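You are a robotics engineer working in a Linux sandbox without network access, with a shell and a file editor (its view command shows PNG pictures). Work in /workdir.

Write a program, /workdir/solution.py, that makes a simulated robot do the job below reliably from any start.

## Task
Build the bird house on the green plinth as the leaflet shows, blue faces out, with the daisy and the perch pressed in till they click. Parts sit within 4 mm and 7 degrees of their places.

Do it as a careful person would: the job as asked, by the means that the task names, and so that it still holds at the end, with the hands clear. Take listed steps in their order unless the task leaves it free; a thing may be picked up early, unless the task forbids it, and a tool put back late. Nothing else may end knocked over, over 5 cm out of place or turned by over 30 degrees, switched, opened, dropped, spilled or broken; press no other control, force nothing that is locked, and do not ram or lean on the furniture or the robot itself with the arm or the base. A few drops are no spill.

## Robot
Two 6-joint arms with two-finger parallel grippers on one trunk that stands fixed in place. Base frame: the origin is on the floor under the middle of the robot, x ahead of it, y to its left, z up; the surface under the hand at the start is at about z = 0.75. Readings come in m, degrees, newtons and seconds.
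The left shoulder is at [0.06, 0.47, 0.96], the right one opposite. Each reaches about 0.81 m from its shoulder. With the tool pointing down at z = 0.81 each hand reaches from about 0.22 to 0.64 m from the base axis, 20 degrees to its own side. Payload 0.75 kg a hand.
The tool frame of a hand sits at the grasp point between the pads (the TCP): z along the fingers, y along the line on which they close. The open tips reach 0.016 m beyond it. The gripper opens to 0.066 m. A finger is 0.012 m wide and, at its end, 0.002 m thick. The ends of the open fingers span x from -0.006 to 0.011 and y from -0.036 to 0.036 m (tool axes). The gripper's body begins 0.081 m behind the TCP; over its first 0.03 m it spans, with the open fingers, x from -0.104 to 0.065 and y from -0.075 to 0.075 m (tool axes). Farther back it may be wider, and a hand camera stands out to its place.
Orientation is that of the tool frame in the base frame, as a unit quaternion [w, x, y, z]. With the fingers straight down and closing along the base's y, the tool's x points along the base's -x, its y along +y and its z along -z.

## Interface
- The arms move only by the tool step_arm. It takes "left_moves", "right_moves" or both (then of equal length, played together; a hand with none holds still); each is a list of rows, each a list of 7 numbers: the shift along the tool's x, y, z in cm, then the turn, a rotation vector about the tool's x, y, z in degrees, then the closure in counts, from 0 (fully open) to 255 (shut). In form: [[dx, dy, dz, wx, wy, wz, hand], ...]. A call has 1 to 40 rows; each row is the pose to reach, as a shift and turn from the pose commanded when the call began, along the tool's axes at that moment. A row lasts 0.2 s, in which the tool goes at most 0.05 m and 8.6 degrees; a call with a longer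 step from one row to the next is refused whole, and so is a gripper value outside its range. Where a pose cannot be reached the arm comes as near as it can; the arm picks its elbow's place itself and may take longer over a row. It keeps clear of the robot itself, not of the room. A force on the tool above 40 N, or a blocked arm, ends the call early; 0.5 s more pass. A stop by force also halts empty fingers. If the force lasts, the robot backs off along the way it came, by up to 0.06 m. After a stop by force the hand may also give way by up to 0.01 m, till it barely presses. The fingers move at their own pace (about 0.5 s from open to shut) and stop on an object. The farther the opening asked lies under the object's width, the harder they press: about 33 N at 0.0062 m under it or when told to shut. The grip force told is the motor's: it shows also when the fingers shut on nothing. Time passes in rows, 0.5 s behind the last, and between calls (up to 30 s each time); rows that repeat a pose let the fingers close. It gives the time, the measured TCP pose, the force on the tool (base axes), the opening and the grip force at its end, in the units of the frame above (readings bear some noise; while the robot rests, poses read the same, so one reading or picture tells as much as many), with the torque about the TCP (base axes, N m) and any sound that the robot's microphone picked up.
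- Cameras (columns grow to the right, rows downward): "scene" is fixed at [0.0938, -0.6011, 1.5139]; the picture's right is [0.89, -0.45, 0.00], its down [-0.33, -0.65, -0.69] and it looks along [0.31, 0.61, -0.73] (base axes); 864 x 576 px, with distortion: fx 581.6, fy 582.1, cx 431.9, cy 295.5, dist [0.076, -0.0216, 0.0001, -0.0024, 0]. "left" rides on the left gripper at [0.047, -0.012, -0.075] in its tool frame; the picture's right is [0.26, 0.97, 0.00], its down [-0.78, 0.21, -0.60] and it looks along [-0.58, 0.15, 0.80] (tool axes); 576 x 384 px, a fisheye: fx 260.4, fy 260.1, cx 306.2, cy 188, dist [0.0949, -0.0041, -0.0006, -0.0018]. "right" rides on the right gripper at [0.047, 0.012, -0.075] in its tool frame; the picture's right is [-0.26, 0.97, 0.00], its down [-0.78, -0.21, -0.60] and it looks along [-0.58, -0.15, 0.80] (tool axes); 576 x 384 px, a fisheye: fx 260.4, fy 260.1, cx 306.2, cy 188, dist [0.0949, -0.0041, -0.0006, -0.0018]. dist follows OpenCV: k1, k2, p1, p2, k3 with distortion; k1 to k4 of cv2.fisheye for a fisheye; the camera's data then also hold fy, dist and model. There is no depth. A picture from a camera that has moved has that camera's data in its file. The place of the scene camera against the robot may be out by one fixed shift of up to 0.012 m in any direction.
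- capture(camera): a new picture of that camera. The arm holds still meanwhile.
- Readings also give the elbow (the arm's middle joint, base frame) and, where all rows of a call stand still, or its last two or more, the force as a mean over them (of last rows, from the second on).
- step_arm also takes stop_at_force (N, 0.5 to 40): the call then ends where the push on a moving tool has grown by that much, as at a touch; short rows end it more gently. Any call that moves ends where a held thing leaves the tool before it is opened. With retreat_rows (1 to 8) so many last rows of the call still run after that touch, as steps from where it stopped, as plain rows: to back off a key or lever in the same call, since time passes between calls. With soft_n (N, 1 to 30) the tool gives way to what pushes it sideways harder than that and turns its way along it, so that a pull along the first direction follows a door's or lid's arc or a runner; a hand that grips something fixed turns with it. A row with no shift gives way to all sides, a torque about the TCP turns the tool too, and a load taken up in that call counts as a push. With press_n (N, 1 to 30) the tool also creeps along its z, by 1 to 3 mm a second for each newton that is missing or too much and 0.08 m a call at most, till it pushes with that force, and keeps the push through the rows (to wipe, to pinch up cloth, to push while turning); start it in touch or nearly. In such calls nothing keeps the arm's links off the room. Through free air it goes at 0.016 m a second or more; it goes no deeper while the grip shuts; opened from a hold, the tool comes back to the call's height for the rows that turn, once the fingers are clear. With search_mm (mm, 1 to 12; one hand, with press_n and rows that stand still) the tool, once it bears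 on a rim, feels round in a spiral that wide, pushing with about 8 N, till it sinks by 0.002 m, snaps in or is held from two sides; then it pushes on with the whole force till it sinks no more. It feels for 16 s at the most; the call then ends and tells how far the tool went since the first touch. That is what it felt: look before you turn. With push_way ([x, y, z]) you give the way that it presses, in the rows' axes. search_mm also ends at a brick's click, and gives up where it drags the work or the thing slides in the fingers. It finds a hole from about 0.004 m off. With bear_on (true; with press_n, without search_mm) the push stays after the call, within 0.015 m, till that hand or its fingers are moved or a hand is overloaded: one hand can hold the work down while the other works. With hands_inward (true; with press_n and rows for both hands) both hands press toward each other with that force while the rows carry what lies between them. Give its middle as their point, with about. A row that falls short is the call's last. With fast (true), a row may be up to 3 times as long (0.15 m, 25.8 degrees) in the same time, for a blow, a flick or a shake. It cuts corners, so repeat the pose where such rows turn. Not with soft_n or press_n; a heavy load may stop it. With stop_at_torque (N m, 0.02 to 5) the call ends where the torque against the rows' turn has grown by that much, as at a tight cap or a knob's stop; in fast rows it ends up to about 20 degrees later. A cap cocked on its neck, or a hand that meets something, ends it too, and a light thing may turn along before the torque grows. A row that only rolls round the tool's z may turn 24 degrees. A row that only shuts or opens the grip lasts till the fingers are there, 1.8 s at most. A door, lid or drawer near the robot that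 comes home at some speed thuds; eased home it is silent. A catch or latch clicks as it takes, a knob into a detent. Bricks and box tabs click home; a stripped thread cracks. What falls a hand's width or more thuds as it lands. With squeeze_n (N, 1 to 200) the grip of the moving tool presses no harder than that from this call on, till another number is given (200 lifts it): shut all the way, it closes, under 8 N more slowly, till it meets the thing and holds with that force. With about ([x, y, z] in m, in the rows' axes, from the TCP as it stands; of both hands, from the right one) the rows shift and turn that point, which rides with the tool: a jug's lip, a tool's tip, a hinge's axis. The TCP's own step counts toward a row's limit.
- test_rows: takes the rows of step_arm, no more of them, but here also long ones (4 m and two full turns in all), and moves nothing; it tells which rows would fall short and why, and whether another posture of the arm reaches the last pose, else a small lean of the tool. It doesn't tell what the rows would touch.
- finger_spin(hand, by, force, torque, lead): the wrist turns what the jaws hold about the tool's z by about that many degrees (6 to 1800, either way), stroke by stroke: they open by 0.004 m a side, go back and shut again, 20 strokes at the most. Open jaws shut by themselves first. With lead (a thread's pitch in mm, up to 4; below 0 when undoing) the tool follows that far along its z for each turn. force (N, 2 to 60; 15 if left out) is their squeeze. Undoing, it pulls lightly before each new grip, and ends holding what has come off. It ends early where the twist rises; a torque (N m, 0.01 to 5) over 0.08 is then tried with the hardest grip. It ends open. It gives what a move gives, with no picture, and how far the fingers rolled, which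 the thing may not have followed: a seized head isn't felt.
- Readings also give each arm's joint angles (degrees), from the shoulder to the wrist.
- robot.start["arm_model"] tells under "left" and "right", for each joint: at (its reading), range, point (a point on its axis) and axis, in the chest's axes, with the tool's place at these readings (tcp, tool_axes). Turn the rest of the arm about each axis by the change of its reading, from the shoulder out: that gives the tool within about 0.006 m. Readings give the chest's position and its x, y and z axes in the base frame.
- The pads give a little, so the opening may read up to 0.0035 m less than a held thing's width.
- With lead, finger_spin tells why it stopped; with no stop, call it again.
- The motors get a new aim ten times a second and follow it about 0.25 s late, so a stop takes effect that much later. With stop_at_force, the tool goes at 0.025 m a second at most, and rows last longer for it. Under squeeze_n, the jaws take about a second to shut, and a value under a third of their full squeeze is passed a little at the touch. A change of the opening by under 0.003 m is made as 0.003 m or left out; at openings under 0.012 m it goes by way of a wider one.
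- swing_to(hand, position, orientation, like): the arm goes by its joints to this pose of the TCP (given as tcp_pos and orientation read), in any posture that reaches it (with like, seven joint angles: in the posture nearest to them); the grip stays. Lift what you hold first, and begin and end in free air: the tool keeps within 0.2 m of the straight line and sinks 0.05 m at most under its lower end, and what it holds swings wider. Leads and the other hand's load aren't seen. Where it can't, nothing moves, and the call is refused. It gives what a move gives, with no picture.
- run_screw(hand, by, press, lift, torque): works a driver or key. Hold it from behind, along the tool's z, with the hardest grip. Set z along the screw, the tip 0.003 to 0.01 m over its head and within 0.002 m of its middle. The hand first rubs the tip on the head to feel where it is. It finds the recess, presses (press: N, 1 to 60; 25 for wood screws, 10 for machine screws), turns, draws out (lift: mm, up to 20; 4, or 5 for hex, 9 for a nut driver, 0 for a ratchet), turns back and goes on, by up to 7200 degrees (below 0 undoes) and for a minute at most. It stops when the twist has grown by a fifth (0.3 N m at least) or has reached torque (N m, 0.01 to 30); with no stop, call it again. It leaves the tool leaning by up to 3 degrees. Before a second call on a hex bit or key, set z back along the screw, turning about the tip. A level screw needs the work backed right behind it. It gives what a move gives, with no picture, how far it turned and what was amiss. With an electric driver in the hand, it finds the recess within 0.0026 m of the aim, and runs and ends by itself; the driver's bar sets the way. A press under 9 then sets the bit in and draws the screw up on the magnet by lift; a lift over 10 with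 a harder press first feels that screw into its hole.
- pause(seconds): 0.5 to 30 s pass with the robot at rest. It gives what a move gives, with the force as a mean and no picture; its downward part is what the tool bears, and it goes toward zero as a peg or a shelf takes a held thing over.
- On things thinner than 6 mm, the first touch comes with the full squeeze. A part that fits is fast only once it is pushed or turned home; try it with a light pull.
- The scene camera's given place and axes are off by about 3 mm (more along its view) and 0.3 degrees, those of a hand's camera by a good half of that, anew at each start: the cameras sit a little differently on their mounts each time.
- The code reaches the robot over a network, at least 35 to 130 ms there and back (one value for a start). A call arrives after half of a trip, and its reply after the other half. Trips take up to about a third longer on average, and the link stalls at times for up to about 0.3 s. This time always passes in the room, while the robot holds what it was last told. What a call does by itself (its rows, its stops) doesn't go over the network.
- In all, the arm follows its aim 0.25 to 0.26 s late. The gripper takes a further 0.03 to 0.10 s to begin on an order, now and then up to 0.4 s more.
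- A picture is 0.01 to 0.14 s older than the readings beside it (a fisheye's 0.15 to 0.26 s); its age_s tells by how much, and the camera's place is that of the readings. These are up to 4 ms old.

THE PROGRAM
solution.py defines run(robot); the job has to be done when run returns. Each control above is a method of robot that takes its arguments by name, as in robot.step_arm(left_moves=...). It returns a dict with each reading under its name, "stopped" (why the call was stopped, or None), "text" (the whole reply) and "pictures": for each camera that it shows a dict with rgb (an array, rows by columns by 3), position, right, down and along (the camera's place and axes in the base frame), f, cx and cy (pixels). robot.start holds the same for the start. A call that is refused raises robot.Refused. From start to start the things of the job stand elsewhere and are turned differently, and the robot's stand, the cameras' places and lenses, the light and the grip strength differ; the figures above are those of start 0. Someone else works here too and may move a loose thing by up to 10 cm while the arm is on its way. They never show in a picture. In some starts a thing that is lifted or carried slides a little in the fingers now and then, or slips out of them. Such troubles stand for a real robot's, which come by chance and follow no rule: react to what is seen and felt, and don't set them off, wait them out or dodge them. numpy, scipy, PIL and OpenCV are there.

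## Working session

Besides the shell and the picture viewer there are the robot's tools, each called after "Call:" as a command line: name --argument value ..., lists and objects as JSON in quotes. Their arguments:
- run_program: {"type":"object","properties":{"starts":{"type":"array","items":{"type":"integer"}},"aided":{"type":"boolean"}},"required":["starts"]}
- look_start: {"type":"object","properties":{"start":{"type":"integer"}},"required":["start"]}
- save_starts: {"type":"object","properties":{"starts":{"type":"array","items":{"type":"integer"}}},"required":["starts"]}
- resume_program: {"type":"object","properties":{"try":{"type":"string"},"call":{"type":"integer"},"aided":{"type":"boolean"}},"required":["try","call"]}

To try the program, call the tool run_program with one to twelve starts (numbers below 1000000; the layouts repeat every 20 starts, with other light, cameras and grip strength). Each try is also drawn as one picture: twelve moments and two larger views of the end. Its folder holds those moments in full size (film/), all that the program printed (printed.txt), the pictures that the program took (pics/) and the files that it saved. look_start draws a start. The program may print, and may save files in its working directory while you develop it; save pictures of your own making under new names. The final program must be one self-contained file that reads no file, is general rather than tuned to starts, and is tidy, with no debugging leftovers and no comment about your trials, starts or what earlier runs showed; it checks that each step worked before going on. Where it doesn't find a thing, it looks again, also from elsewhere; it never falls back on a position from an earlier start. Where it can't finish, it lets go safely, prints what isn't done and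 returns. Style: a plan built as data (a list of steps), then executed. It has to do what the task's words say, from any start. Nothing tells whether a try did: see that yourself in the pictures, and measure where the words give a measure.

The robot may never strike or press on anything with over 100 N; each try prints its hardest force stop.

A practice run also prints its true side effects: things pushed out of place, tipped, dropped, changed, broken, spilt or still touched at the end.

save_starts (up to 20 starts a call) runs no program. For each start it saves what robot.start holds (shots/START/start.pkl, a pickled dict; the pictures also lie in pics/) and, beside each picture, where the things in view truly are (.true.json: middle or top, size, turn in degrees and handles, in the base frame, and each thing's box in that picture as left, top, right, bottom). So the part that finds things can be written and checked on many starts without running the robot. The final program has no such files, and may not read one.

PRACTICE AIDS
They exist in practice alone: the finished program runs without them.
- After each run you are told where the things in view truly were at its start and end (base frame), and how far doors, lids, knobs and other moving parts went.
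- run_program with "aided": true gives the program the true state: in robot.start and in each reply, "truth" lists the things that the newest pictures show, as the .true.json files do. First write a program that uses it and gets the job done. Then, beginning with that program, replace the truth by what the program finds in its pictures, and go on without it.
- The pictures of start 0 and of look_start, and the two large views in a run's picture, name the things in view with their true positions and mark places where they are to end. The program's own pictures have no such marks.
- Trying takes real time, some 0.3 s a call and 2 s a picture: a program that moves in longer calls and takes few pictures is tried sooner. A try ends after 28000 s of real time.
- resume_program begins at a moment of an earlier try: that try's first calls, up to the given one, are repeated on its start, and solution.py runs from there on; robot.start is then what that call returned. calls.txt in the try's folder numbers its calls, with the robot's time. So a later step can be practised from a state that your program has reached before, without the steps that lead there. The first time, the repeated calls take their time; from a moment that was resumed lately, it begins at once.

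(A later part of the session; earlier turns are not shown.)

```bash
cd /workdir && cat src/70_scene.py src/72_search.py src/74_survey.py
```

```text
# --------------------------------------------------------------------------------------- the scene

PARKED = np.array([0, -32, 128, 0, 70, 0]) * DEG
ROUGH = ("leaflet", "lamp")
SIGHT = unit(np.array([0, -0.33, 1]))


class Thing(Frame):
    def __init__(self, belief, kind):
        super().__init__(belief)
        self.kind, self.shape = kind, SHAPES[kind]
        self.known = False

    def put(self, parent, T, deviations, axes=None):
        super().put(parent, T, deviations, axes)
        self.known = True

    def middle(self):
        return carry(self.pose(), self.shape.middle[None])[0]


class Photo:
    """A view that is kept for later, with the posture that it was taken in."""

    def __init__(self, scene, arm, view):
        self.arm, self.view, self.read = arm, view, arm.linkage.read
        self.matches = {}
        eye = inverse(arm.camera.pose())
        self.hands = [(shape, eye @ T, grown) for shape, T, grown in scene.hands_in_sight(arm, arm.hand.pose())]

    def shows(self, thing):
        return bool(self.matches.get(thing) and self.matches[thing].good)

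    def sight(self, screens):
        linkage = self.arm.linkage
        eye = inverse(linkage.tool(self.read + linkage.excess(self.read)) @ self.arm.camera.local)
        return self.view, eye, [(shape, eye @ T, grown) for shape, T, grown in screens] + self.hands


class Scene:
    """The arms and the things on the table, as far as the pictures have shown them."""

    def __init__(self, robot):
        self.robot, self.belief = robot, Belief()
        self.arms = [Arm(self, name) for name in ("left", "right")]
        self.table = Frame(self.belief, None, shift(TABLE_HEIGHT * Z), spread([0, 0, 2], 0))
        self.things = []
        self.unseen = [(UNSEEN, SAME)]
        self.dice = np.random.default_rng(0)
        self.clicks = 0

    def call(self, control, **arguments):
        reply = getattr(self.robot, control)(**arguments)
        self.clicks += any(sound in str(reply.get("heard")) for sound in ("click", "snap"))
        for arm in self.arms:
            arm.note(reply)

    def add(self, kind):
        self.things.append(Thing(self.belief, kind))
        return self.things[-1]

    def all(self, kind):
        return [thing for thing in self.things if thing.kind == kind]

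    def other(self, arm):
        return self.arms[arm is self.arms[0]]

    def fixtures(self, *left_out):
        """What stands on the table, and the table itself."""
        return [(thing.shape, thing.pose()) for thing in self.things if thing.known and thing not in left_out
                and not any(thing is arm.load for arm in self.arms)] + [(TABLE, self.table.pose())] + self.unseen

    def passage(self, arm, *left_out):
        other = self.other(arm)
        carried = [(other.load.shape, other.load.pose())] if other.load not in (None, *left_out) else []
        return Passage(arm, self.fixtures(*left_out) + other.pieces() + carried, arm.opening,
                       arm.load and (arm.load.shape, arm.load.local))

    def go(self, arm, joints):
        way = self.passage(arm).route(arm.joints(), joints, self.dice)
        if way is None:
            raise Trouble(f"the {arm.name} arm has no clear way")
        arm.follow(way)

    def park(self, arm):
        if length(arm.joints() - PARKED) > 5 * DEG:
            self.go(arm, PARKED)

    def in_sight(self, *left_out):
        """The known things as screens: (shape, pose, by how much it is grown)."""
        return [(thing.shape, thing.pose(), -0.3 * MM) for thing in self.things if thing.known and thing not in left_out]

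    def hands_in_sight(self, arm, hand):
        fingers = [(shape, T, 0.7 * MM) for shape, T in arm.linkage.hand_pieces(hand, arm.opening)[1:]]
        return fingers + [(shape, T, 1.5 * MM) for shape, T in self.other(arm).pieces()]

    def screens(self, arm, thing, hand=None):
        """Everything that may hide a thing from an arm's camera, now or from another pose of the hand."""
        hand = arm.hand.pose() if hand is None else hand
        screens = self.in_sight(thing, arm.load) + self.hands_in_sight(arm, hand)
        if arm.load not in (None, thing):
            screens.append((arm.load.shape, hand @ arm.load.local, -0.3 * MM))
        eye = inverse(hand @ arm.camera.local)
        return [(shape, eye @ T, grown) for shape, T, grown in screens]

    def face(self, arm, point, distance, things=(), before=(), places=None, reserved=(), steep=1.5):
        """Brings a camera to where it sees things or places about a point well, in a direction unlike those before.

        The arm stays out of reserved room, which is given as (shape, pose) pairs.
        """
        count, dice = 4000, self.dice
        toward = unit(dice.normal(size=(count, 3)) * [1, 1, 0.6] - 1.2 * Z)
        across = unit(np.cross(toward, dice.normal(size=(count, 3))))
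        eyes = pose(np.stack([across, np.cross(toward, across), toward], -1),
                    point - toward * distance * dice.uniform(0.9, 1.25, (count, 1)))
        sights = unit(SIGHT + dice.normal(size=(count, 3)) * [0.15, 0.05, 0])
        joints = arm.linkage.solve(eyes @ turn(np.cross(sights, Z)) @ inverse(arm.camera.local))
        cost = strain(joints) + 0.25 * length(joints - arm.joints()) + steep * toward[:, 2]
        cost += sum(3 * np.exp((toward @ direction - 1) / 0.08) for direction in before)
        best = np.argsort(cost)[:min(300, np.isfinite(cost).sum())]
        best = best[self.passage(arm).gaps(joints[best]) > 0.025]
        best = best[Passage(arm, reserved, arm.opening).gaps(joints[best]) > 0.02][:30]
        for i, thing in product(best, things):
            hand = arm.linkage.tool(joints[i])
            M = inverse(hand @ arm.camera.local) @ thing.pose()
            seen = arm.lens.outline(thing.shape, M, self.screens(arm, thing, hand), gap=8)[0]
            cost[i] -= 1.5 * np.log(3 + np.exp(-length(carry(thing.pose(), seen) - point) / 0.1).sum())
        for i in () if places is None else best:
            hand = arm.linkage.tool(joints[i])
            seen = arm.lens.visible(carry(inverse(hand @ arm.camera.local), places), self.screens(arm, None, hand))
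            cost[i] -= 5 * seen.mean()
        for i in best[np.argsort(cost[best])][:3]:
            way = self.passage(arm).route(arm.joints(), joints[i], dice)
            if way is not None:
                arm.follow(way)
                return toward[i]
        if distance < 0.4:
            return self.face(arm, point, 1.3 * distance, things, before, places, reserved, steep)
        raise Trouble(f"the {arm.name} camera finds no place to look from")

    def observe(self, arm, things=None):
        """Takes a picture, and tracks the given things in it, or else all that have exact shapes."""
        self.call("pause", seconds=1)
        photo = Photo(self, arm, View(self.robot.capture(camera=arm.name)["pictures"][arm.name], arm.cast))
        things = [thing for thing in self.things if thing.kind not in ROUGH] if things is None else things
        photo.matches = {thing: self.track(photo.view, arm, thing) for thing in things if thing.known}
        return photo

    def track(self, view, arm, thing):
        """Fits a thing near where it is expected; the filter learns from a good fit."""
        expected, _, covariance = self.belief.relation(arm.camera, thing)
        screens = self.screens(arm, thing)
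        gap = 2 if thing.shape.round else 4
        points = view.outline(thing.shape, expected, screens, 2 * gap)[0]
        if len(points) < 8:
            return None
        covariance = covariance + np.diag(spread(0.02, 0.01) ** 2)
        guesses = expected @ motion(self.dice.multivariate_normal(np.zeros(6), covariance, 1500))
        pixels = view.project(carry(guesses[:40], points))
        blur = np.percentile(length(pixels.std(0)), 80)
        starts = [expected] + ([*shortlist(thing.shape, guesses, [(view, SAME, screens)], 4, 0.003 + 0.04 * thing.shape.size)] if blur > 2.5 else [])
        reaches = (5, 3.5, 2.5, 2) if blur > 1.2 else (3, 2)
        match = max((view.fit(thing.shape, M, expected, covariance, screens, reaches, gap) for M in starts),
                    key=lambda m: m.score)
        if match.good:
            self.belief.update(arm.camera, thing, match.pose, match.information, match.gradient)
        return match
# -------------------------------------------------------------------------------- looking for things

def lying(height, *turns):
    return [shift(height * MM * Z) @ T for T in turns]


QUARTERS = turn(Z, np.arange(4) * 90 * DEG)
# How each loose part can rest on a level surface, and after how many degrees it looks the same.
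RESTS = {
    "roof": ([SAME], 180),
    "daisy": ([SAME, *lying(17, turn(X, np.pi))], 45),
    "perch": (lying(7.7, UPRIGHT), 360),
    "post": ([SAME, *lying(11, *UPRIGHT @ QUARTERS)], 360),
    **{kind: (lying(3, UPRIGHT, UPRIGHT.T), 360) for kind in ("wall", "plain gable", "drilled gable", "fence")},
}
PERCH_BLOCK = shift(np.array([120, -66, 16]) * MM)
TABLE_EDGE = 0.2
LEVEL = np.array([1, 1, 0.01, 0.01, 0.01, 1])


def ground(scene, thing, centre, reach, step):
    """A grid of the places within reach of a centre where a thing could lie."""
    xy = centre[:2] + np.array([*product(*(np.arange(-r, r, step) for r in np.broadcast_to(reach, 2)))])
    places = np.c_[xy, np.full(len(xy), scene.table.pose()[2, 3])]
    heights, tops = np.arange(1, 40, 2) * MM, np.zeros(len(xy))
    for other in scene.things if thing.kind in RESTS else ():
        if other.known and other is not thing:
            gaps = other.shape.distance(carry(inverse(other.pose()), places[:, None] + heights[:, None] * Z))
            tops = np.maximum(tops, ((gaps < 0.005 * (other.kind in ROUGH)) * (heights + MM)).max(1))
    return (places + tops[:, None] * Z)[tops < 0.035]


def resting_poses(scene, thing, centre, reach):
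    """The ways in which a thing may rest within reach of a centre, and how far off the best may be."""
    rests, period = RESTS.get(thing.kind, ([SAME], 360))
    step = 0.003 + 0.06 * thing.shape.size
    angle = min(15 * DEG, 1.5 * step / thing.shape.size)
    centred = [shift(-carry(T, thing.shape.middle[None])[0] * [1, 1, 0]) @ T for T in rests]
    turns = (turn(Z, np.arange(0, period * DEG, angle))[:, None] @ np.array(centred)).reshape(-1, 4, 4)
    poses = (shift(ground(scene, thing, centre, reach, step))[:, None] @ turns).reshape(-1, 4, 4)
    deviations = np.r_[step / 2, step / 2, 0.002, 8 * DEG, 8 * DEG, angle / 2]
    return poses, deviations * (1 if thing.kind in RESTS else LEVEL)


def axes_of(shape, T):
    """The base frame's axes, at the middle of a shape."""
    return shift(carry(T, shape.middle[None])[..., 0, :])


def evidence(shape, T, deviations, sights):
    """Fits a shape near pose T in several pictures: the total score, and the poses of the good fits."""
    into = adjoint(inverse(T) @ axes_of(shape, T))
    covariance = into * np.square(deviations + spread(1.5, 0.4)) @ into.T
    fits = [(view.fit(shape, eye @ T, eye @ T, covariance, screens, (5, 3.5, 2.5, 2)), eye) for view, eye, screens in sights]
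    good = sorted((fit for fit in fits if fit[0].good), key=lambda fit: -fit[0].score)
    return sum(match.score for match, _ in fits), [inverse(eye) @ match.pose for match, eye in good]


def search(scene, thing, photos, centre, reach, shape=None):
    """The places where pictures seem to show a thing at rest, as (score, good fits), the best first."""
    shape = shape or thing.shape
    poses, deviations = resting_poses(scene, thing, centre, reach)
    sights = [photo.sight(scene.in_sight(thing)) for photo in photos]

    def scatter(poses):
        axes = axes_of(shape, poses)
        return axes @ motion(scene.dice.normal(size=(len(poses), 6)) * deviations) @ inverse(axes) @ poses

    count = 24 if shape.size < 0.1 else 8
    guesses = [*shortlist(shape, poses, sights, count, 0.012 + 0.03 * shape.size, scatter)]
    guesses += [board.pose() @ PERCH_BLOCK for board in scene.all("right board") if thing.kind == "perch"]
    places = []
    for score, fits in sorted((evidence(shape, T, deviations, sights) for T in guesses), key=lambda find: -find[0]):
        if fits and all(apart(fits[0], other[0], shape.middle)[0] > shape.size for _, other in places):
            places.append((score, fits))
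    return places


def set_down(scene, thing, T, doubt=3):
    """Notes that a thing rests at about pose T. A loose part may lie askew on an edge."""
    if thing.kind in RESTS:
        thing.put(scene.table, T, spread(doubt, doubt * 0.05 / thing.shape.size), axes_of(thing.shape, T))
    else:
        flat = shift([*T[:2, 3], scene.table.pose()[2, 3]]) @ turn(Z, heading(T))
        thing.put(scene.table, flat, spread(doubt, doubt / 2) * LEVEL)


def look_round(scene, point, distance, count, things=(), arm=None, places=None):
    """Pictures from several sides of things or places about a point, by default with the nearer arm."""
    arm, before, photos = arm or scene.arms[int(point[1] < 0)], [], []
    scene.park(scene.other(arm))
    for _ in range(count):
        before.append(scene.face(arm, point, distance, things, before, places))
        photos.append(scene.observe(arm))
    return photos


def look_further(scene, thing, photos, centre, reach):
    """Pictures of the places that the pictures so far show least."""
    places = ground(scene, thing, centre, reach, 0.02) + 0.008 * Z
    places = places[places[:, 0] > TABLE_EDGE]
    shown = np.zeros(len(places))
    for view, eye, screens in (photo.sight(scene.in_sight(thing)) for photo in photos):
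        points = carry(eye, places)
        shown += view.visible(points, screens) * np.minimum(1, (0.27 / length(points)) ** 2)
    near = length(places[:, None] - places) < 0.08
    need = 0.4 ** shown * np.exp(-length(places[:, :2] - centre[:2]) / np.max(reach))
    best = np.argmax(near @ need * scene.dice.uniform(0.7, 1, len(places)))
    wanted = scene.dice.choice(places, 60, p=need * near[best] / (need @ near[best]))
    return look_round(scene, wanted.mean(0), 0.16 + 1.5 * thing.shape.size ** 2 / 0.1, 2, places=wanted)


def locate(scene, thing, centre, reach, photos=(), shape=None):
    """Finds a thing on the table, if need be with more pictures. A small one is then seen from close by."""
    photos, thing.known, refuted, small = list(photos), False, [], thing.shape.size < 0.1
    for attempt in range(8):
        if attempt or not photos:
            photos += look_further(scene, thing, photos, centre, reach)
        for score, fits in search(scene, thing, photos[-8:], centre, reach, shape)[:2]:
            middle = carry(fits[0], thing.shape.middle[None])[0]
            if small and score > 3 and all(length(middle - place) > 0.02 for place in refuted):
                close = look_round(scene, middle, 0.11 + thing.shape.size, 3, places=carry(fits[0], thing.shape.spots[::8]))
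                score, fits = (search(scene, thing, close, middle, 0.015) or [(0, [])])[0]
                refuted.append(middle)
            elif small:
                continue
            if score > 8 and len(fits) > 1:
                return set_down(scene, thing, fits[0])
    raise Trouble(f"the {thing.kind} is nowhere to be seen")
# ------------------------------------------------------------------------------------ the first look

def at(x, y, z, degrees=0):
    return shift(np.array([x, y, z]) * MM) @ turn(Z, degrees * DEG)


WORKPLACE = np.array([0.4, 0, TABLE_HEIGHT])
PANELS = ("wall", "wall", "drilled gable", "plain gable")
RACKS = {"left board": [("post", at(*xy, 13)) for xy in POST_RACK] + [("wall", at(*xy, 13)) for xy in PANEL_RACK],
         "right board": [("fence", at(*xy, 13)) for xy in FENCE_RACK]}


def calibrate(scene, arm, plinth):
    """Learns the arm's errors and the light's hue from views of the plinth, which is found on the way."""
    before, photos = [], []
    for attempt in range(10):
        point = plinth.middle() if plinth.known else WORKPLACE + scene.dice.normal(size=3) * [0.02, 0.04, 0] * attempt
        before.append(scene.face(arm, point, 0.36, [plinth] * plinth.known, before[-3:]))
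        photo = scene.observe(arm)
        if not plinth.known:
            for score, fits in search(scene, plinth, [photo], point, 0.2)[:1]:
                if score > 7:
                    set_down(scene, plinth, fits[0], doubt=25)
                    photo.matches[plinth] = scene.track(photo.view, arm, plinth)
        if photo.shows(plinth) and photo.matches[plinth].edges > 120:
            cells = photo.view.patches(plinth.shape, photo.matches[plinth].pose, scene.screens(arm, plinth))[0]
            arm.cast = np.median(photo.view.hues[cells], axis=0) - PAINTS[GREEN][:2]
            photos.append(photo)
        if len(photos) == 3:
            return photos
    raise Trouble(f"the {arm.name} camera does not see the plinth")


def tell_apart(scene, photos, board, parts, places, turns):
    """Settles which of the parts stands at which place of a rack, and which way round."""
    scores = {}
    for (i, place), kind in product(enumerate(places), {part.kind for part in parts}):
        sights = [photo.sight(scene.in_sight(parts[i])) for photo in photos]
        tries = [(evidence(SHAPES[kind], board.pose() @ place @ T, spread(0.5, 1.5), sights)[0], T) for T in turns]
        scores[i, kind] = max(tries, key=lambda scored: scored[0])
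    best = max(permutations(parts), key=lambda order: sum(scores[i, part.kind][0] for i, part in enumerate(order)))
    for i, part in enumerate(best):
        part.put(board, board.pose() @ places[i] @ scores[i, part.kind][1], spread(0.5, [2.5, 1, 1]))


def survey(scene):
    """Finds the plinth, then everything around it."""
    plinth, (left, right), photos = scene.add("plinth"), scene.arms, {}
    for arm in scene.arms:
        arm.anchor()
    for arm, side in ((left, 1), (right, -1)):
        scene.park(scene.other(arm))
        photos[arm] = calibrate(scene, arm, plinth)
        photos[arm] += look_round(scene, plinth.middle() + 0.28 * side * Y, 0.36, 3, arm=arm)
    photos[right] += look_round(scene, plinth.middle() + [0.13, -0.45, 0], 0.4, 2, arm=right)
    centre, boards = plinth.middle(), {}
    locate(scene, scene.add("roof"), centre - 0.25 * Y, 0.2, photos[right])
    for arm, side, (kind, rack) in zip(scene.arms, (1, -1), RACKS.items()):
        board = boards[arm] = scene.add(kind)
        laden = board.shape.joined([(SHAPES[kind], T) for kind, T in rack])
        locate(scene, board, centre + 0.28 * side * Y, 0.13, photos[arm], laden)
        for (kind, T), panel in zip(rack, PANELS * 2):
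            scene.add(panel if kind == "wall" else kind).put(board, board.pose() @ T, spread(0.5, [2.5, 1, 1]))
    for kind, offset in (("leaflet", (0.25, -0.23, 0)), ("lamp", (0.2, -0.55, 0))):
        thing = scene.add(kind)
        for _, fits in search(scene, thing, photos[right], centre + offset, 0.15)[:1]:
            set_down(scene, thing, fits[0])
    scene.unseen = []
    for kind, reach in (("daisy", 0.2), ("perch", 0.22)):
        locate(scene, scene.add(kind), boards[right].middle() - 0.06 * Y, reach, photos[right][-6:])
    board, places = boards[left], [T for _, T in RACKS["left board"]]
    parts = [thing for thing in scene.things if thing.parent is board]
    for which, turns in ((slice(0, 4), QUARTERS), (slice(4, 8), QUARTERS[::2])):
        middle = np.mean([part.middle() for part in parts[which]], axis=0)
        close = look_round(scene, middle, 0.2, 3, parts[which], left)
        tell_apart(scene, close, board, parts[which], places[which], turns)
```

```bash
cd /workdir && cat src/76_grips.py src/78_handling.py src/79_plinth.py
```

```text
# ------------------------------------------------------------------------------------ choosing grips

STANDOFF = 0.045
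SLACK = 0.014
HAND_OVER = 3.0
TIP = np.array([4, 0, 11]) * MM
HALVES = QUARTERS[::2]


def pinches(width, closing, approach, points, leans, cost=0.0, pad=PAD):
    """Hand poses in a part's frame, each with its width and cost, that put the pads on points (mm)."""
    found = []
    for point, lean, y in product(points, leans, (closing, -closing)):
        z = turn(closing, lean * DEG)[:3, :3] @ approach
        found.append((pose(np.c_[np.cross(y, z), y, z], np.array(point) * MM) @ shift(-pad), width * MM, cost))
    return found


class Grips:
    """The ways to hold one kind of part. Those in one row of poses are alike by the part's symmetry."""

    def __init__(self, kind, symmetries, found):
        poses, widths, costs = map(np.array, zip(*found))
        part = [(SHAPES[kind], SAME)]
        fingers = [(finger, poses @ shift(np.outer(side * openings(widths) / 2, Y))) for finger, side in zip(FINGERS, (1, -1))]
        clear = (clearance(fingers, part) > 2 * MM) & (clearance([(draw_palm(s), poses) for s in (1, -1)], part) > 6 * MM)
        self.symmetries, self.poses = symmetries, symmetries @ poses[clear, None]
        self.widths, self.costs = (np.repeat(v[clear, None], len(symmetries), 1) for v in (widths, costs))


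def openings(widths):
    return np.minimum(widths + SLACK, WIDEST)


def panel_grips(top, sides):
    found = pinches(6, Y, -Z, top, range(-75, 76, 15))
    for side in (1, -1):
        found += pinches(6, Y, -side * X, [(side * x, 0, z) for x, z in sides], range(-40, 41, 20), 0.5)
    return found


GABLE_GRIPS = panel_grips([(0, 0, 132), (22, 0, 112), (-22, 0, 112)], [(28, 40), (28, 70)])
GRIPS = {kind: Grips(kind, *rest) for kind, rest in {
    "post": (SAME[None], [grip for axis in (X, Y) for z, cost in ((50, 0), (75, 0.1), (100, 0.6))
                          for grip in pinches(22, axis, -Z, [(0, 0, z)], range(-105, 106, 15), cost)]),
    "wall": (SAME[None], panel_grips([(0, 0, 80), (18, 0, 82), (-18, 0, 82)], [(28, 35), (28, 60)])),
    "plain gable": (SAME[None], GABLE_GRIPS),
    "drilled gable": (SAME[None], GABLE_GRIPS),
    "fence": (HALVES, pinches(6, Y, -Z, [(8, 0, 42), (-8, 0, 42), (22, 0, 42), (-22, 0, 42)], range(-90, 91, 15))
              + pinches(60, X, -Z, [(0, 0, 42)], range(-75, 76, 15), 1.5)),
    "daisy": (turn(Z, np.arange(8) * 45 * DEG), pinches(52, X, -Z, [(0, 0, 14.5)], range(-60, 61, 10), 0, TIP)[::2]),
    "perch": (turn(Z, np.arange(18) * 20 * DEG), pinches(11.2, X, -Z, [(0, 0, 17), (0, 0, 26)], range(-120, -39, 10), 0, TIP)
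              + pinches(16, X, -Z, [(0, 0, 42)], range(-120, 1, 15), 1.5, TIP)),
    "roof": (HALVES, [grip for y, cost in ((0, 0), (18, 0.6), (36, 2))
                      for grip in pinches(14, X, -Z, [(0, y, 92)], range(-75, 76, 15), cost, TIP)]),
}.items()}


def rising(T, *heights):
    """A part's poses as it moves along its own z."""
    return T @ shift(np.outer(heights, Z))


def lifting(part):
    return shift(np.outer([0.002, 0.03], Z)) @ part.pose()


def holding_costs(fixtures, arm, grips, widths, track, margin=1.5 * MM):
    """What it costs to take or leave a part at the first pose of a track, and to move it along the track."""
    flat, opened = grips.reshape(-1, 4, 4), openings(widths).ravel()
    coming = [track[0] @ flat @ shift(-way * Z) for way in (STANDOFF, STANDOFF / 2)]
    joints = arm.linkage.solve(np.array([*coming, *(T @ flat for T in track)]))
    steps = np.nan_to_num(np.abs(np.diff(joints, axis=0)), nan=np.pi).max((0, 2))
    costs = np.where(steps < 50 * DEG, strain(joints).max(0) + 2 * steps, np.inf)
    gaps = np.full(len(flat), FAR)
    for stage in np.roll(joints, -2, 0):
        able = np.nonzero(np.isfinite(costs) & (gaps > margin))[0]
        gaps[able] = np.minimum(gaps[able], Passage(arm, fixtures, opened[able]).gaps(stage[able]))
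    return np.where(gaps > margin, costs + 4 * np.exp(-gaps.clip(0) / 0.004), np.inf).reshape(widths.shape)


def elbow_room(giver, given, taker, grips, widths):
    """The gaps between a hand at one grip of a part and the other hand at each of many, also as either backs away."""
    grip, width = given
    held = [giver.linkage.hand_pieces(grip @ shift(-way * Z), openings(width)) for way in (0, 0.02)]
    gaps = np.full(len(grips), FAR)
    for way, pieces in ((0, held[0]), (0.02, held[0]), (STANDOFF, held[0]), (0, held[1])):
        able = np.nonzero(gaps > 5 * MM)[0]
        hands = taker.linkage.hand_pieces(grips[able] @ shift(-way * Z), openings(widths[able]))
        gaps[able] = np.minimum(gaps[able], clearance(hands, pieces))
    return gaps


def meeting(scene, part, arms, holds):
    """The cost and pose of a part in the air where two arms can have it by their (grip, width)."""
    dice, count = scene.dice, 6000
    places = dice.uniform([0.32, -0.15, 0.9], [0.48, 0.15, 1.15], (count, 3))
    poses = pose(Rotation.random(count, dice).as_matrix(), places) @ shift(-part.shape.middle)
    joints = np.array([[arm.linkage.solve(poses @ grip @ shift(-way * Z)) for way in (0, STANDOFF)]
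                       for arm, (grip, _) in zip(arms, holds)])
    steps = np.nan_to_num(np.abs(joints[:, 0] - joints[:, 1]), nan=np.pi).max((0, 2))
    costs = strain(joints).max(1).sum(0) + np.where(steps < 30 * DEG, 2 * steps, np.inf)
    costs += 4 * (places[:, 2] - 1) + 8 * part.shape.size * (1 - poses[:, 2, 2])
    best, fixtures = np.argsort(costs)[:min(40, np.isfinite(costs).sum())], scene.fixtures(part)
    for arm, (grip, width), stages in zip(arms, holds, joints):
        for stage in stages:
            best = best[Passage(arm, fixtures, openings(width), (part.shape, inverse(grip))).gaps(stage[best]) > 0.022]
    return (costs[best[0]], poses[best[0]]) if len(best) else (np.inf, None)


@dataclass
class Way:
    """How a part gets to its seat: one arm holds it so, and may have to pass it to the other."""
    cost: float
    part: Thing = None
    arm: Arm = None
    hold: tuple = None
    next_hold: tuple = None
    meeting: np.ndarray = None
    symmetry: np.ndarray = None


def passing(scene, offer, needs):
    """The best way to go on from an offer by a hand-over. Needs are the other arm's costs for each row of grips."""
    grips, taker = GRIPS[offer.part.kind], scene.other(offer.arm)
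    rows = np.nonzero(np.isfinite(needs))[0]
    poses, widths = grips.poses[rows].reshape(-1, 4, 4), grips.widths[rows].ravel()
    gaps = elbow_room(offer.arm, offer.hold, taker, poses, widths)
    costs = np.repeat(needs[rows], len(grips.symmetries)) + np.where(gaps > 5 * MM, 6 * np.exp(-gaps / 0.008), np.inf)
    best = Way(np.inf)
    for i in np.argsort(costs)[:min(8, np.isfinite(costs).sum())]:
        if offer.cost + costs[i] + HAND_OVER < best.cost - 1:
            cost, T = meeting(scene, offer.part, (offer.arm, taker), (offer.hold, (poses[i], widths[i])))
            way = replace(offer, cost=offer.cost + costs[i] + HAND_OVER + cost / 2, next_hold=(poses[i], widths[i]), meeting=T)
            best = min(best, way, key=lambda w: w.cost)
    return best


def seating_costs(scene, arm, part, track):
    grips = GRIPS[part.kind]
    return (holding_costs(scene.fixtures(part), arm, grips.poses, grips.widths, track) + grips.costs).min(1)


def way_from_hand(scene, arm, track):
    """The best way for a held part to get to the seat where a track begins."""
    part, symmetries = arm.load, GRIPS[arm.load.kind].symmetries
    hold = inverse(part.local), arm.opening + PAD_GIVE
    costs = holding_costs(scene.fixtures(part), arm, symmetries @ hold[0], np.full(len(symmetries), hold[1]), track, 0)
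    direct = Way(costs.min(), part, arm, hold, symmetry=symmetries[costs.argmin()])
    if direct.cost < 2 * HAND_OVER:
        return direct
    passed = passing(scene, Way(0, part, arm, hold), seating_costs(scene, scene.other(arm), part, track))
    return min(direct, passed, key=lambda way: way.cost)


def way_from_table(scene, parts, track):
    """The best way for one of several like parts to get to the seat where a track begins."""
    grips, best, offers = GRIPS[parts[0].kind], Way(np.inf), []
    needs = {arm: seating_costs(scene, arm, parts[0], track) for arm in scene.arms}
    for part, arm in product(parts, scene.arms):
        costs = holding_costs(scene.fixtures(part), arm, grips.poses, grips.widths, lifting(part))
        for index in zip(*np.nonzero(np.isfinite(costs))):
            offer = Way(costs[index], part, arm, (grips.poses[index], grips.widths[index]))
            best = min(best, replace(offer, cost=offer.cost + needs[arm][index[0]]), key=lambda w: w.cost)
            offers.append(replace(offer, cost=offer.cost + grips.costs[index] / 2))
    for offer in sorted(offers, key=lambda w: w.cost + needs[scene.other(w.arm)].min())[:60]:
        if offer.cost + needs[scene.other(offer.arm)].min() + HAND_OVER < best.cost - 1:
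            best = min(best, passing(scene, offer, needs[scene.other(offer.arm)]), key=lambda w: w.cost)
    return best
# ----------------------------------------------------------------------------------- handling parts

def sight_of(scene, arm, part):
    """Takes a picture that has to show a part about where it is thought to be."""
    photo = scene.observe(arm)
    if not photo.shows(part):
        part.loosen(spread(4, 4))
        photo.matches[part] = scene.track(photo.view, arm, part)
    if not photo.shows(part):
        raise Trouble(f"the {part.kind} is not where it was")


def pinch(scene, arm, part, hold):
    """Closes in on a part, correcting by sight, and shuts the fingers on it."""
    grip, width = hold
    if Passage(arm, scene.fixtures(), np.linspace(0, WIDEST, 6)).gaps(np.tile(arm.joints(), (6, 1))).min() < 0.01:
        scene.park(arm)
    arm.set_opening(openings(width))
    scene.go(arm, arm.linkage.solve(part.pose() @ grip @ shift(-STANDOFF * Z)))
    for way, within in ((0.022, 2 * MM), (0, 1.2 * MM)):
        sight_of(scene, arm, part)
        arm.move(part.pose() @ grip @ shift(-way * Z), 0.01, within)
    arm.set_opening(0)
    if abs(arm.opening + PAD_GIVE - width) > 2.5 * MM:
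        raise Trouble(f"the fingers missed the {part.kind}")


def load(arm, part):
    """Notes that a part now goes with a hand, midway between the pads."""
    part.put(arm.hand, part.pose(), spread(1.5, 2), arm.hand.pose())
    arm.load = part


def let_go(arm, width):
    """Takes the strain out of the arm, opens the fingers and backs away."""
    arm.ease()
    arm.set_opening(openings(width))
    arm.load = None
    arm.move(arm.hand.pose() @ shift(-STANDOFF * Z), 0.01)


def pick_up(scene, way):
    arm, part = way.arm, way.part
    scene.park(scene.other(arm))
    pinch(scene, arm, part, way.hold)
    load(arm, part)
    arm.move(shift(0.03 * Z) @ arm.hand.pose(), 0.008)
    sight_of(scene, arm, part)


def hand_over(scene, way):
    giver, taker, part = way.arm, scene.other(way.arm), way.part
    scene.go(giver, giver.linkage.solve(way.meeting @ inverse(part.local)))
    pinch(scene, taker, part, way.next_hold)
    load(taker, part)
    let_go(giver, way.hold[1])
    sight_of(scene, taker, part)
    scene.park(giver)
# -------------------------------------------------------------------------------- turning the plinth
# The arms are stiff along their reach and soft across it. So the plinth is first turned till the
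# house's front looks toward the arm that will press the daisy in.

FRONT = at(0, -35, 26)
FRAMEWORK = [("post", at(-50, 65, 6, -90)), ("post", at(50, 65, 6, 180)), ("post", at(-50, -35, 6)), ("post", at(50, -35, 6, 90)),
             ("wall", at(-50, 15, 26, -90)), ("wall", at(50, 15, 26, 90)),
             ("plain gable", at(0, 65, 26, 180)), ("drilled gable", FRONT)]
PERCH_HOLE, DAISY_HOLE = at(0, 2, 25) @ UPRIGHT, at(0, 2, 70) @ UPRIGHT
SOCKET_GRIPS = pinches(34, X, -Z, [(np.sign(x) * 78, y, 22) for x, y in SOCKETS], range(-20, 21, 10), 0, TIP)


def on_table(scene, x, y, yaws):
    return shift([x, y, scene.table.pose()[2, 3]]) @ turn(Z, yaws)


def turning(start, end):
    """Headings in short steps, the shorter way round."""
    angle = wrapped(end - start)
    return start + np.linspace(0, angle, int(abs(angle) / (7 * DEG)) + 2)


def best_stand(scene):
    """The pose of the plinth that suits the work best, among those that it can be turned to."""
    (plinth,), (daisy,), boards = scene.all("plinth"), scene.all("daisy"), scene.all("left board") + scene.all("right board")
    arm, grips, stands = scene.arms[int(daisy.middle()[1] < plinth.middle()[1])], GRIPS["daisy"], []
    things = [thing for thing in scene.things if thing.known and thing is not plinth]
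    around = [(thing.shape, thing.pose()) for thing in things]
    staying = scene.fixtures(plinth, daisy, *(thing for thing in things if thing.kind in dict(FRAMEWORK)))
    picks = holding_costs(scene.fixtures(daisy), arm, grips.poses, grips.widths, lifting(daisy)).min(1).clip(0, 3 * HAND_OVER)
    x0, y0, _ = np.mean([board.middle() for board in boards], axis=0)
    for x, askew in product(x0 + np.arange(-0.06, 0.07, 0.02), np.arange(-30, 46, 15) * DEG):
        yaw = np.arctan2(*([x, y0, 0] - arm.linkage.shoulder)[1::-1]) - 90 * DEG + askew
        ys, yaws = y0 + np.arange(-0.04, 0.04, 0.003), turning(heading(plinth.pose()), yaw)
        sweeps = np.array([shift(4 * MM * Z) @ on_table(scene, x, y, yaws) for y in ys])
        gaps = clearance([(plinth.shape, sweeps.reshape(-1, 4, 4))], around, -FAR).reshape(len(ys), -1)
        rooms = (np.exp(-gaps.min(1) / 0.004) + 2 * np.exp(-gaps[:, -1] / 0.006)) / 2
        T = on_table(scene, x, ys[rooms.argmin()], yaw)
        house = [(plinth.shape, T)] + [(SHAPES[kind], T @ seat) for kind, seat in FRAMEWORK]
        seats = holding_costs(staying + house, arm, grips.poses, grips.widths, rising(T @ FRONT @ DAISY_HOLE, 0, 0.02)).min(1)
        stands.append(((picks + seats).min() + rooms.min() + (askew / (30 * DEG)) ** 2 + 25 * abs(x - 0.365), T))
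    return min(stands, key=lambda stand: stand[0])[1]


def stroke(scene, plinth, track):
    """An arm, a (grip, width), and as much of a track as the arm can slide the plinth along."""
    grips, widths, _ = map(np.array, zip(*SOCKET_GRIPS))
    for strokes in range(1, 5):
        part = track[:len(track) // strokes + 1]
        costs = np.array([holding_costs(scene.fixtures(plinth), arm, grips, widths, part) for arm in scene.arms])
        costs += 3 * (1 + grips[:, 2, 2]) ** 0.5
        if costs.min() < 2.5 + strokes:
            i, k = np.unravel_index(costs.argmin(), costs.shape)
            return scene.arms[i], (grips[k], widths[k]), part
    raise Trouble("neither hand can move the plinth")


def drag(arm, track):
    """Slides the load along a track. The soft waist is led by as much as it lags."""
    lead = np.zeros(6)
    for joints in arm.linkage.solve(track @ inverse(arm.load.local)):
        lead[0] = np.clip(lead[0] + 0.7 * arm.follow(joints[None], lead, relax=False)[0], -4 * DEG, 4 * DEG)


def turn_plinth(scene):
    (plinth,), goal = scene.all("plinth"), best_stand(scene)
    for _ in range(7):
        start = plinth.pose()
        way, angle = apart(start, goal)
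        if way < 0.012 and angle < 6 * DEG:
            return
        turns = on_table(scene, *goal[:2, 3], turning(heading(start), heading(goal)))
        arm, hold, track = stroke(scene, plinth, np.r_[[start], between(start, turns[0], int(way / 0.01) + 1), turns])
        scene.park(scene.other(arm))
        pinch(scene, arm, plinth, hold)
        load(arm, plinth)
        try:
            drag(arm, track[1:])
        finally:
            set_down(scene, plinth, plinth.pose())
            let_go(arm, hold[1])
        for board in scene.all("left board") + scene.all("right board"):
            board.loosen(SLIDE)
        sight_of(scene, arm, plinth)
        look_round(scene, plinth.middle(), 0.3, 2, [plinth], arm)
    raise Trouble("the plinth does not come round")
```

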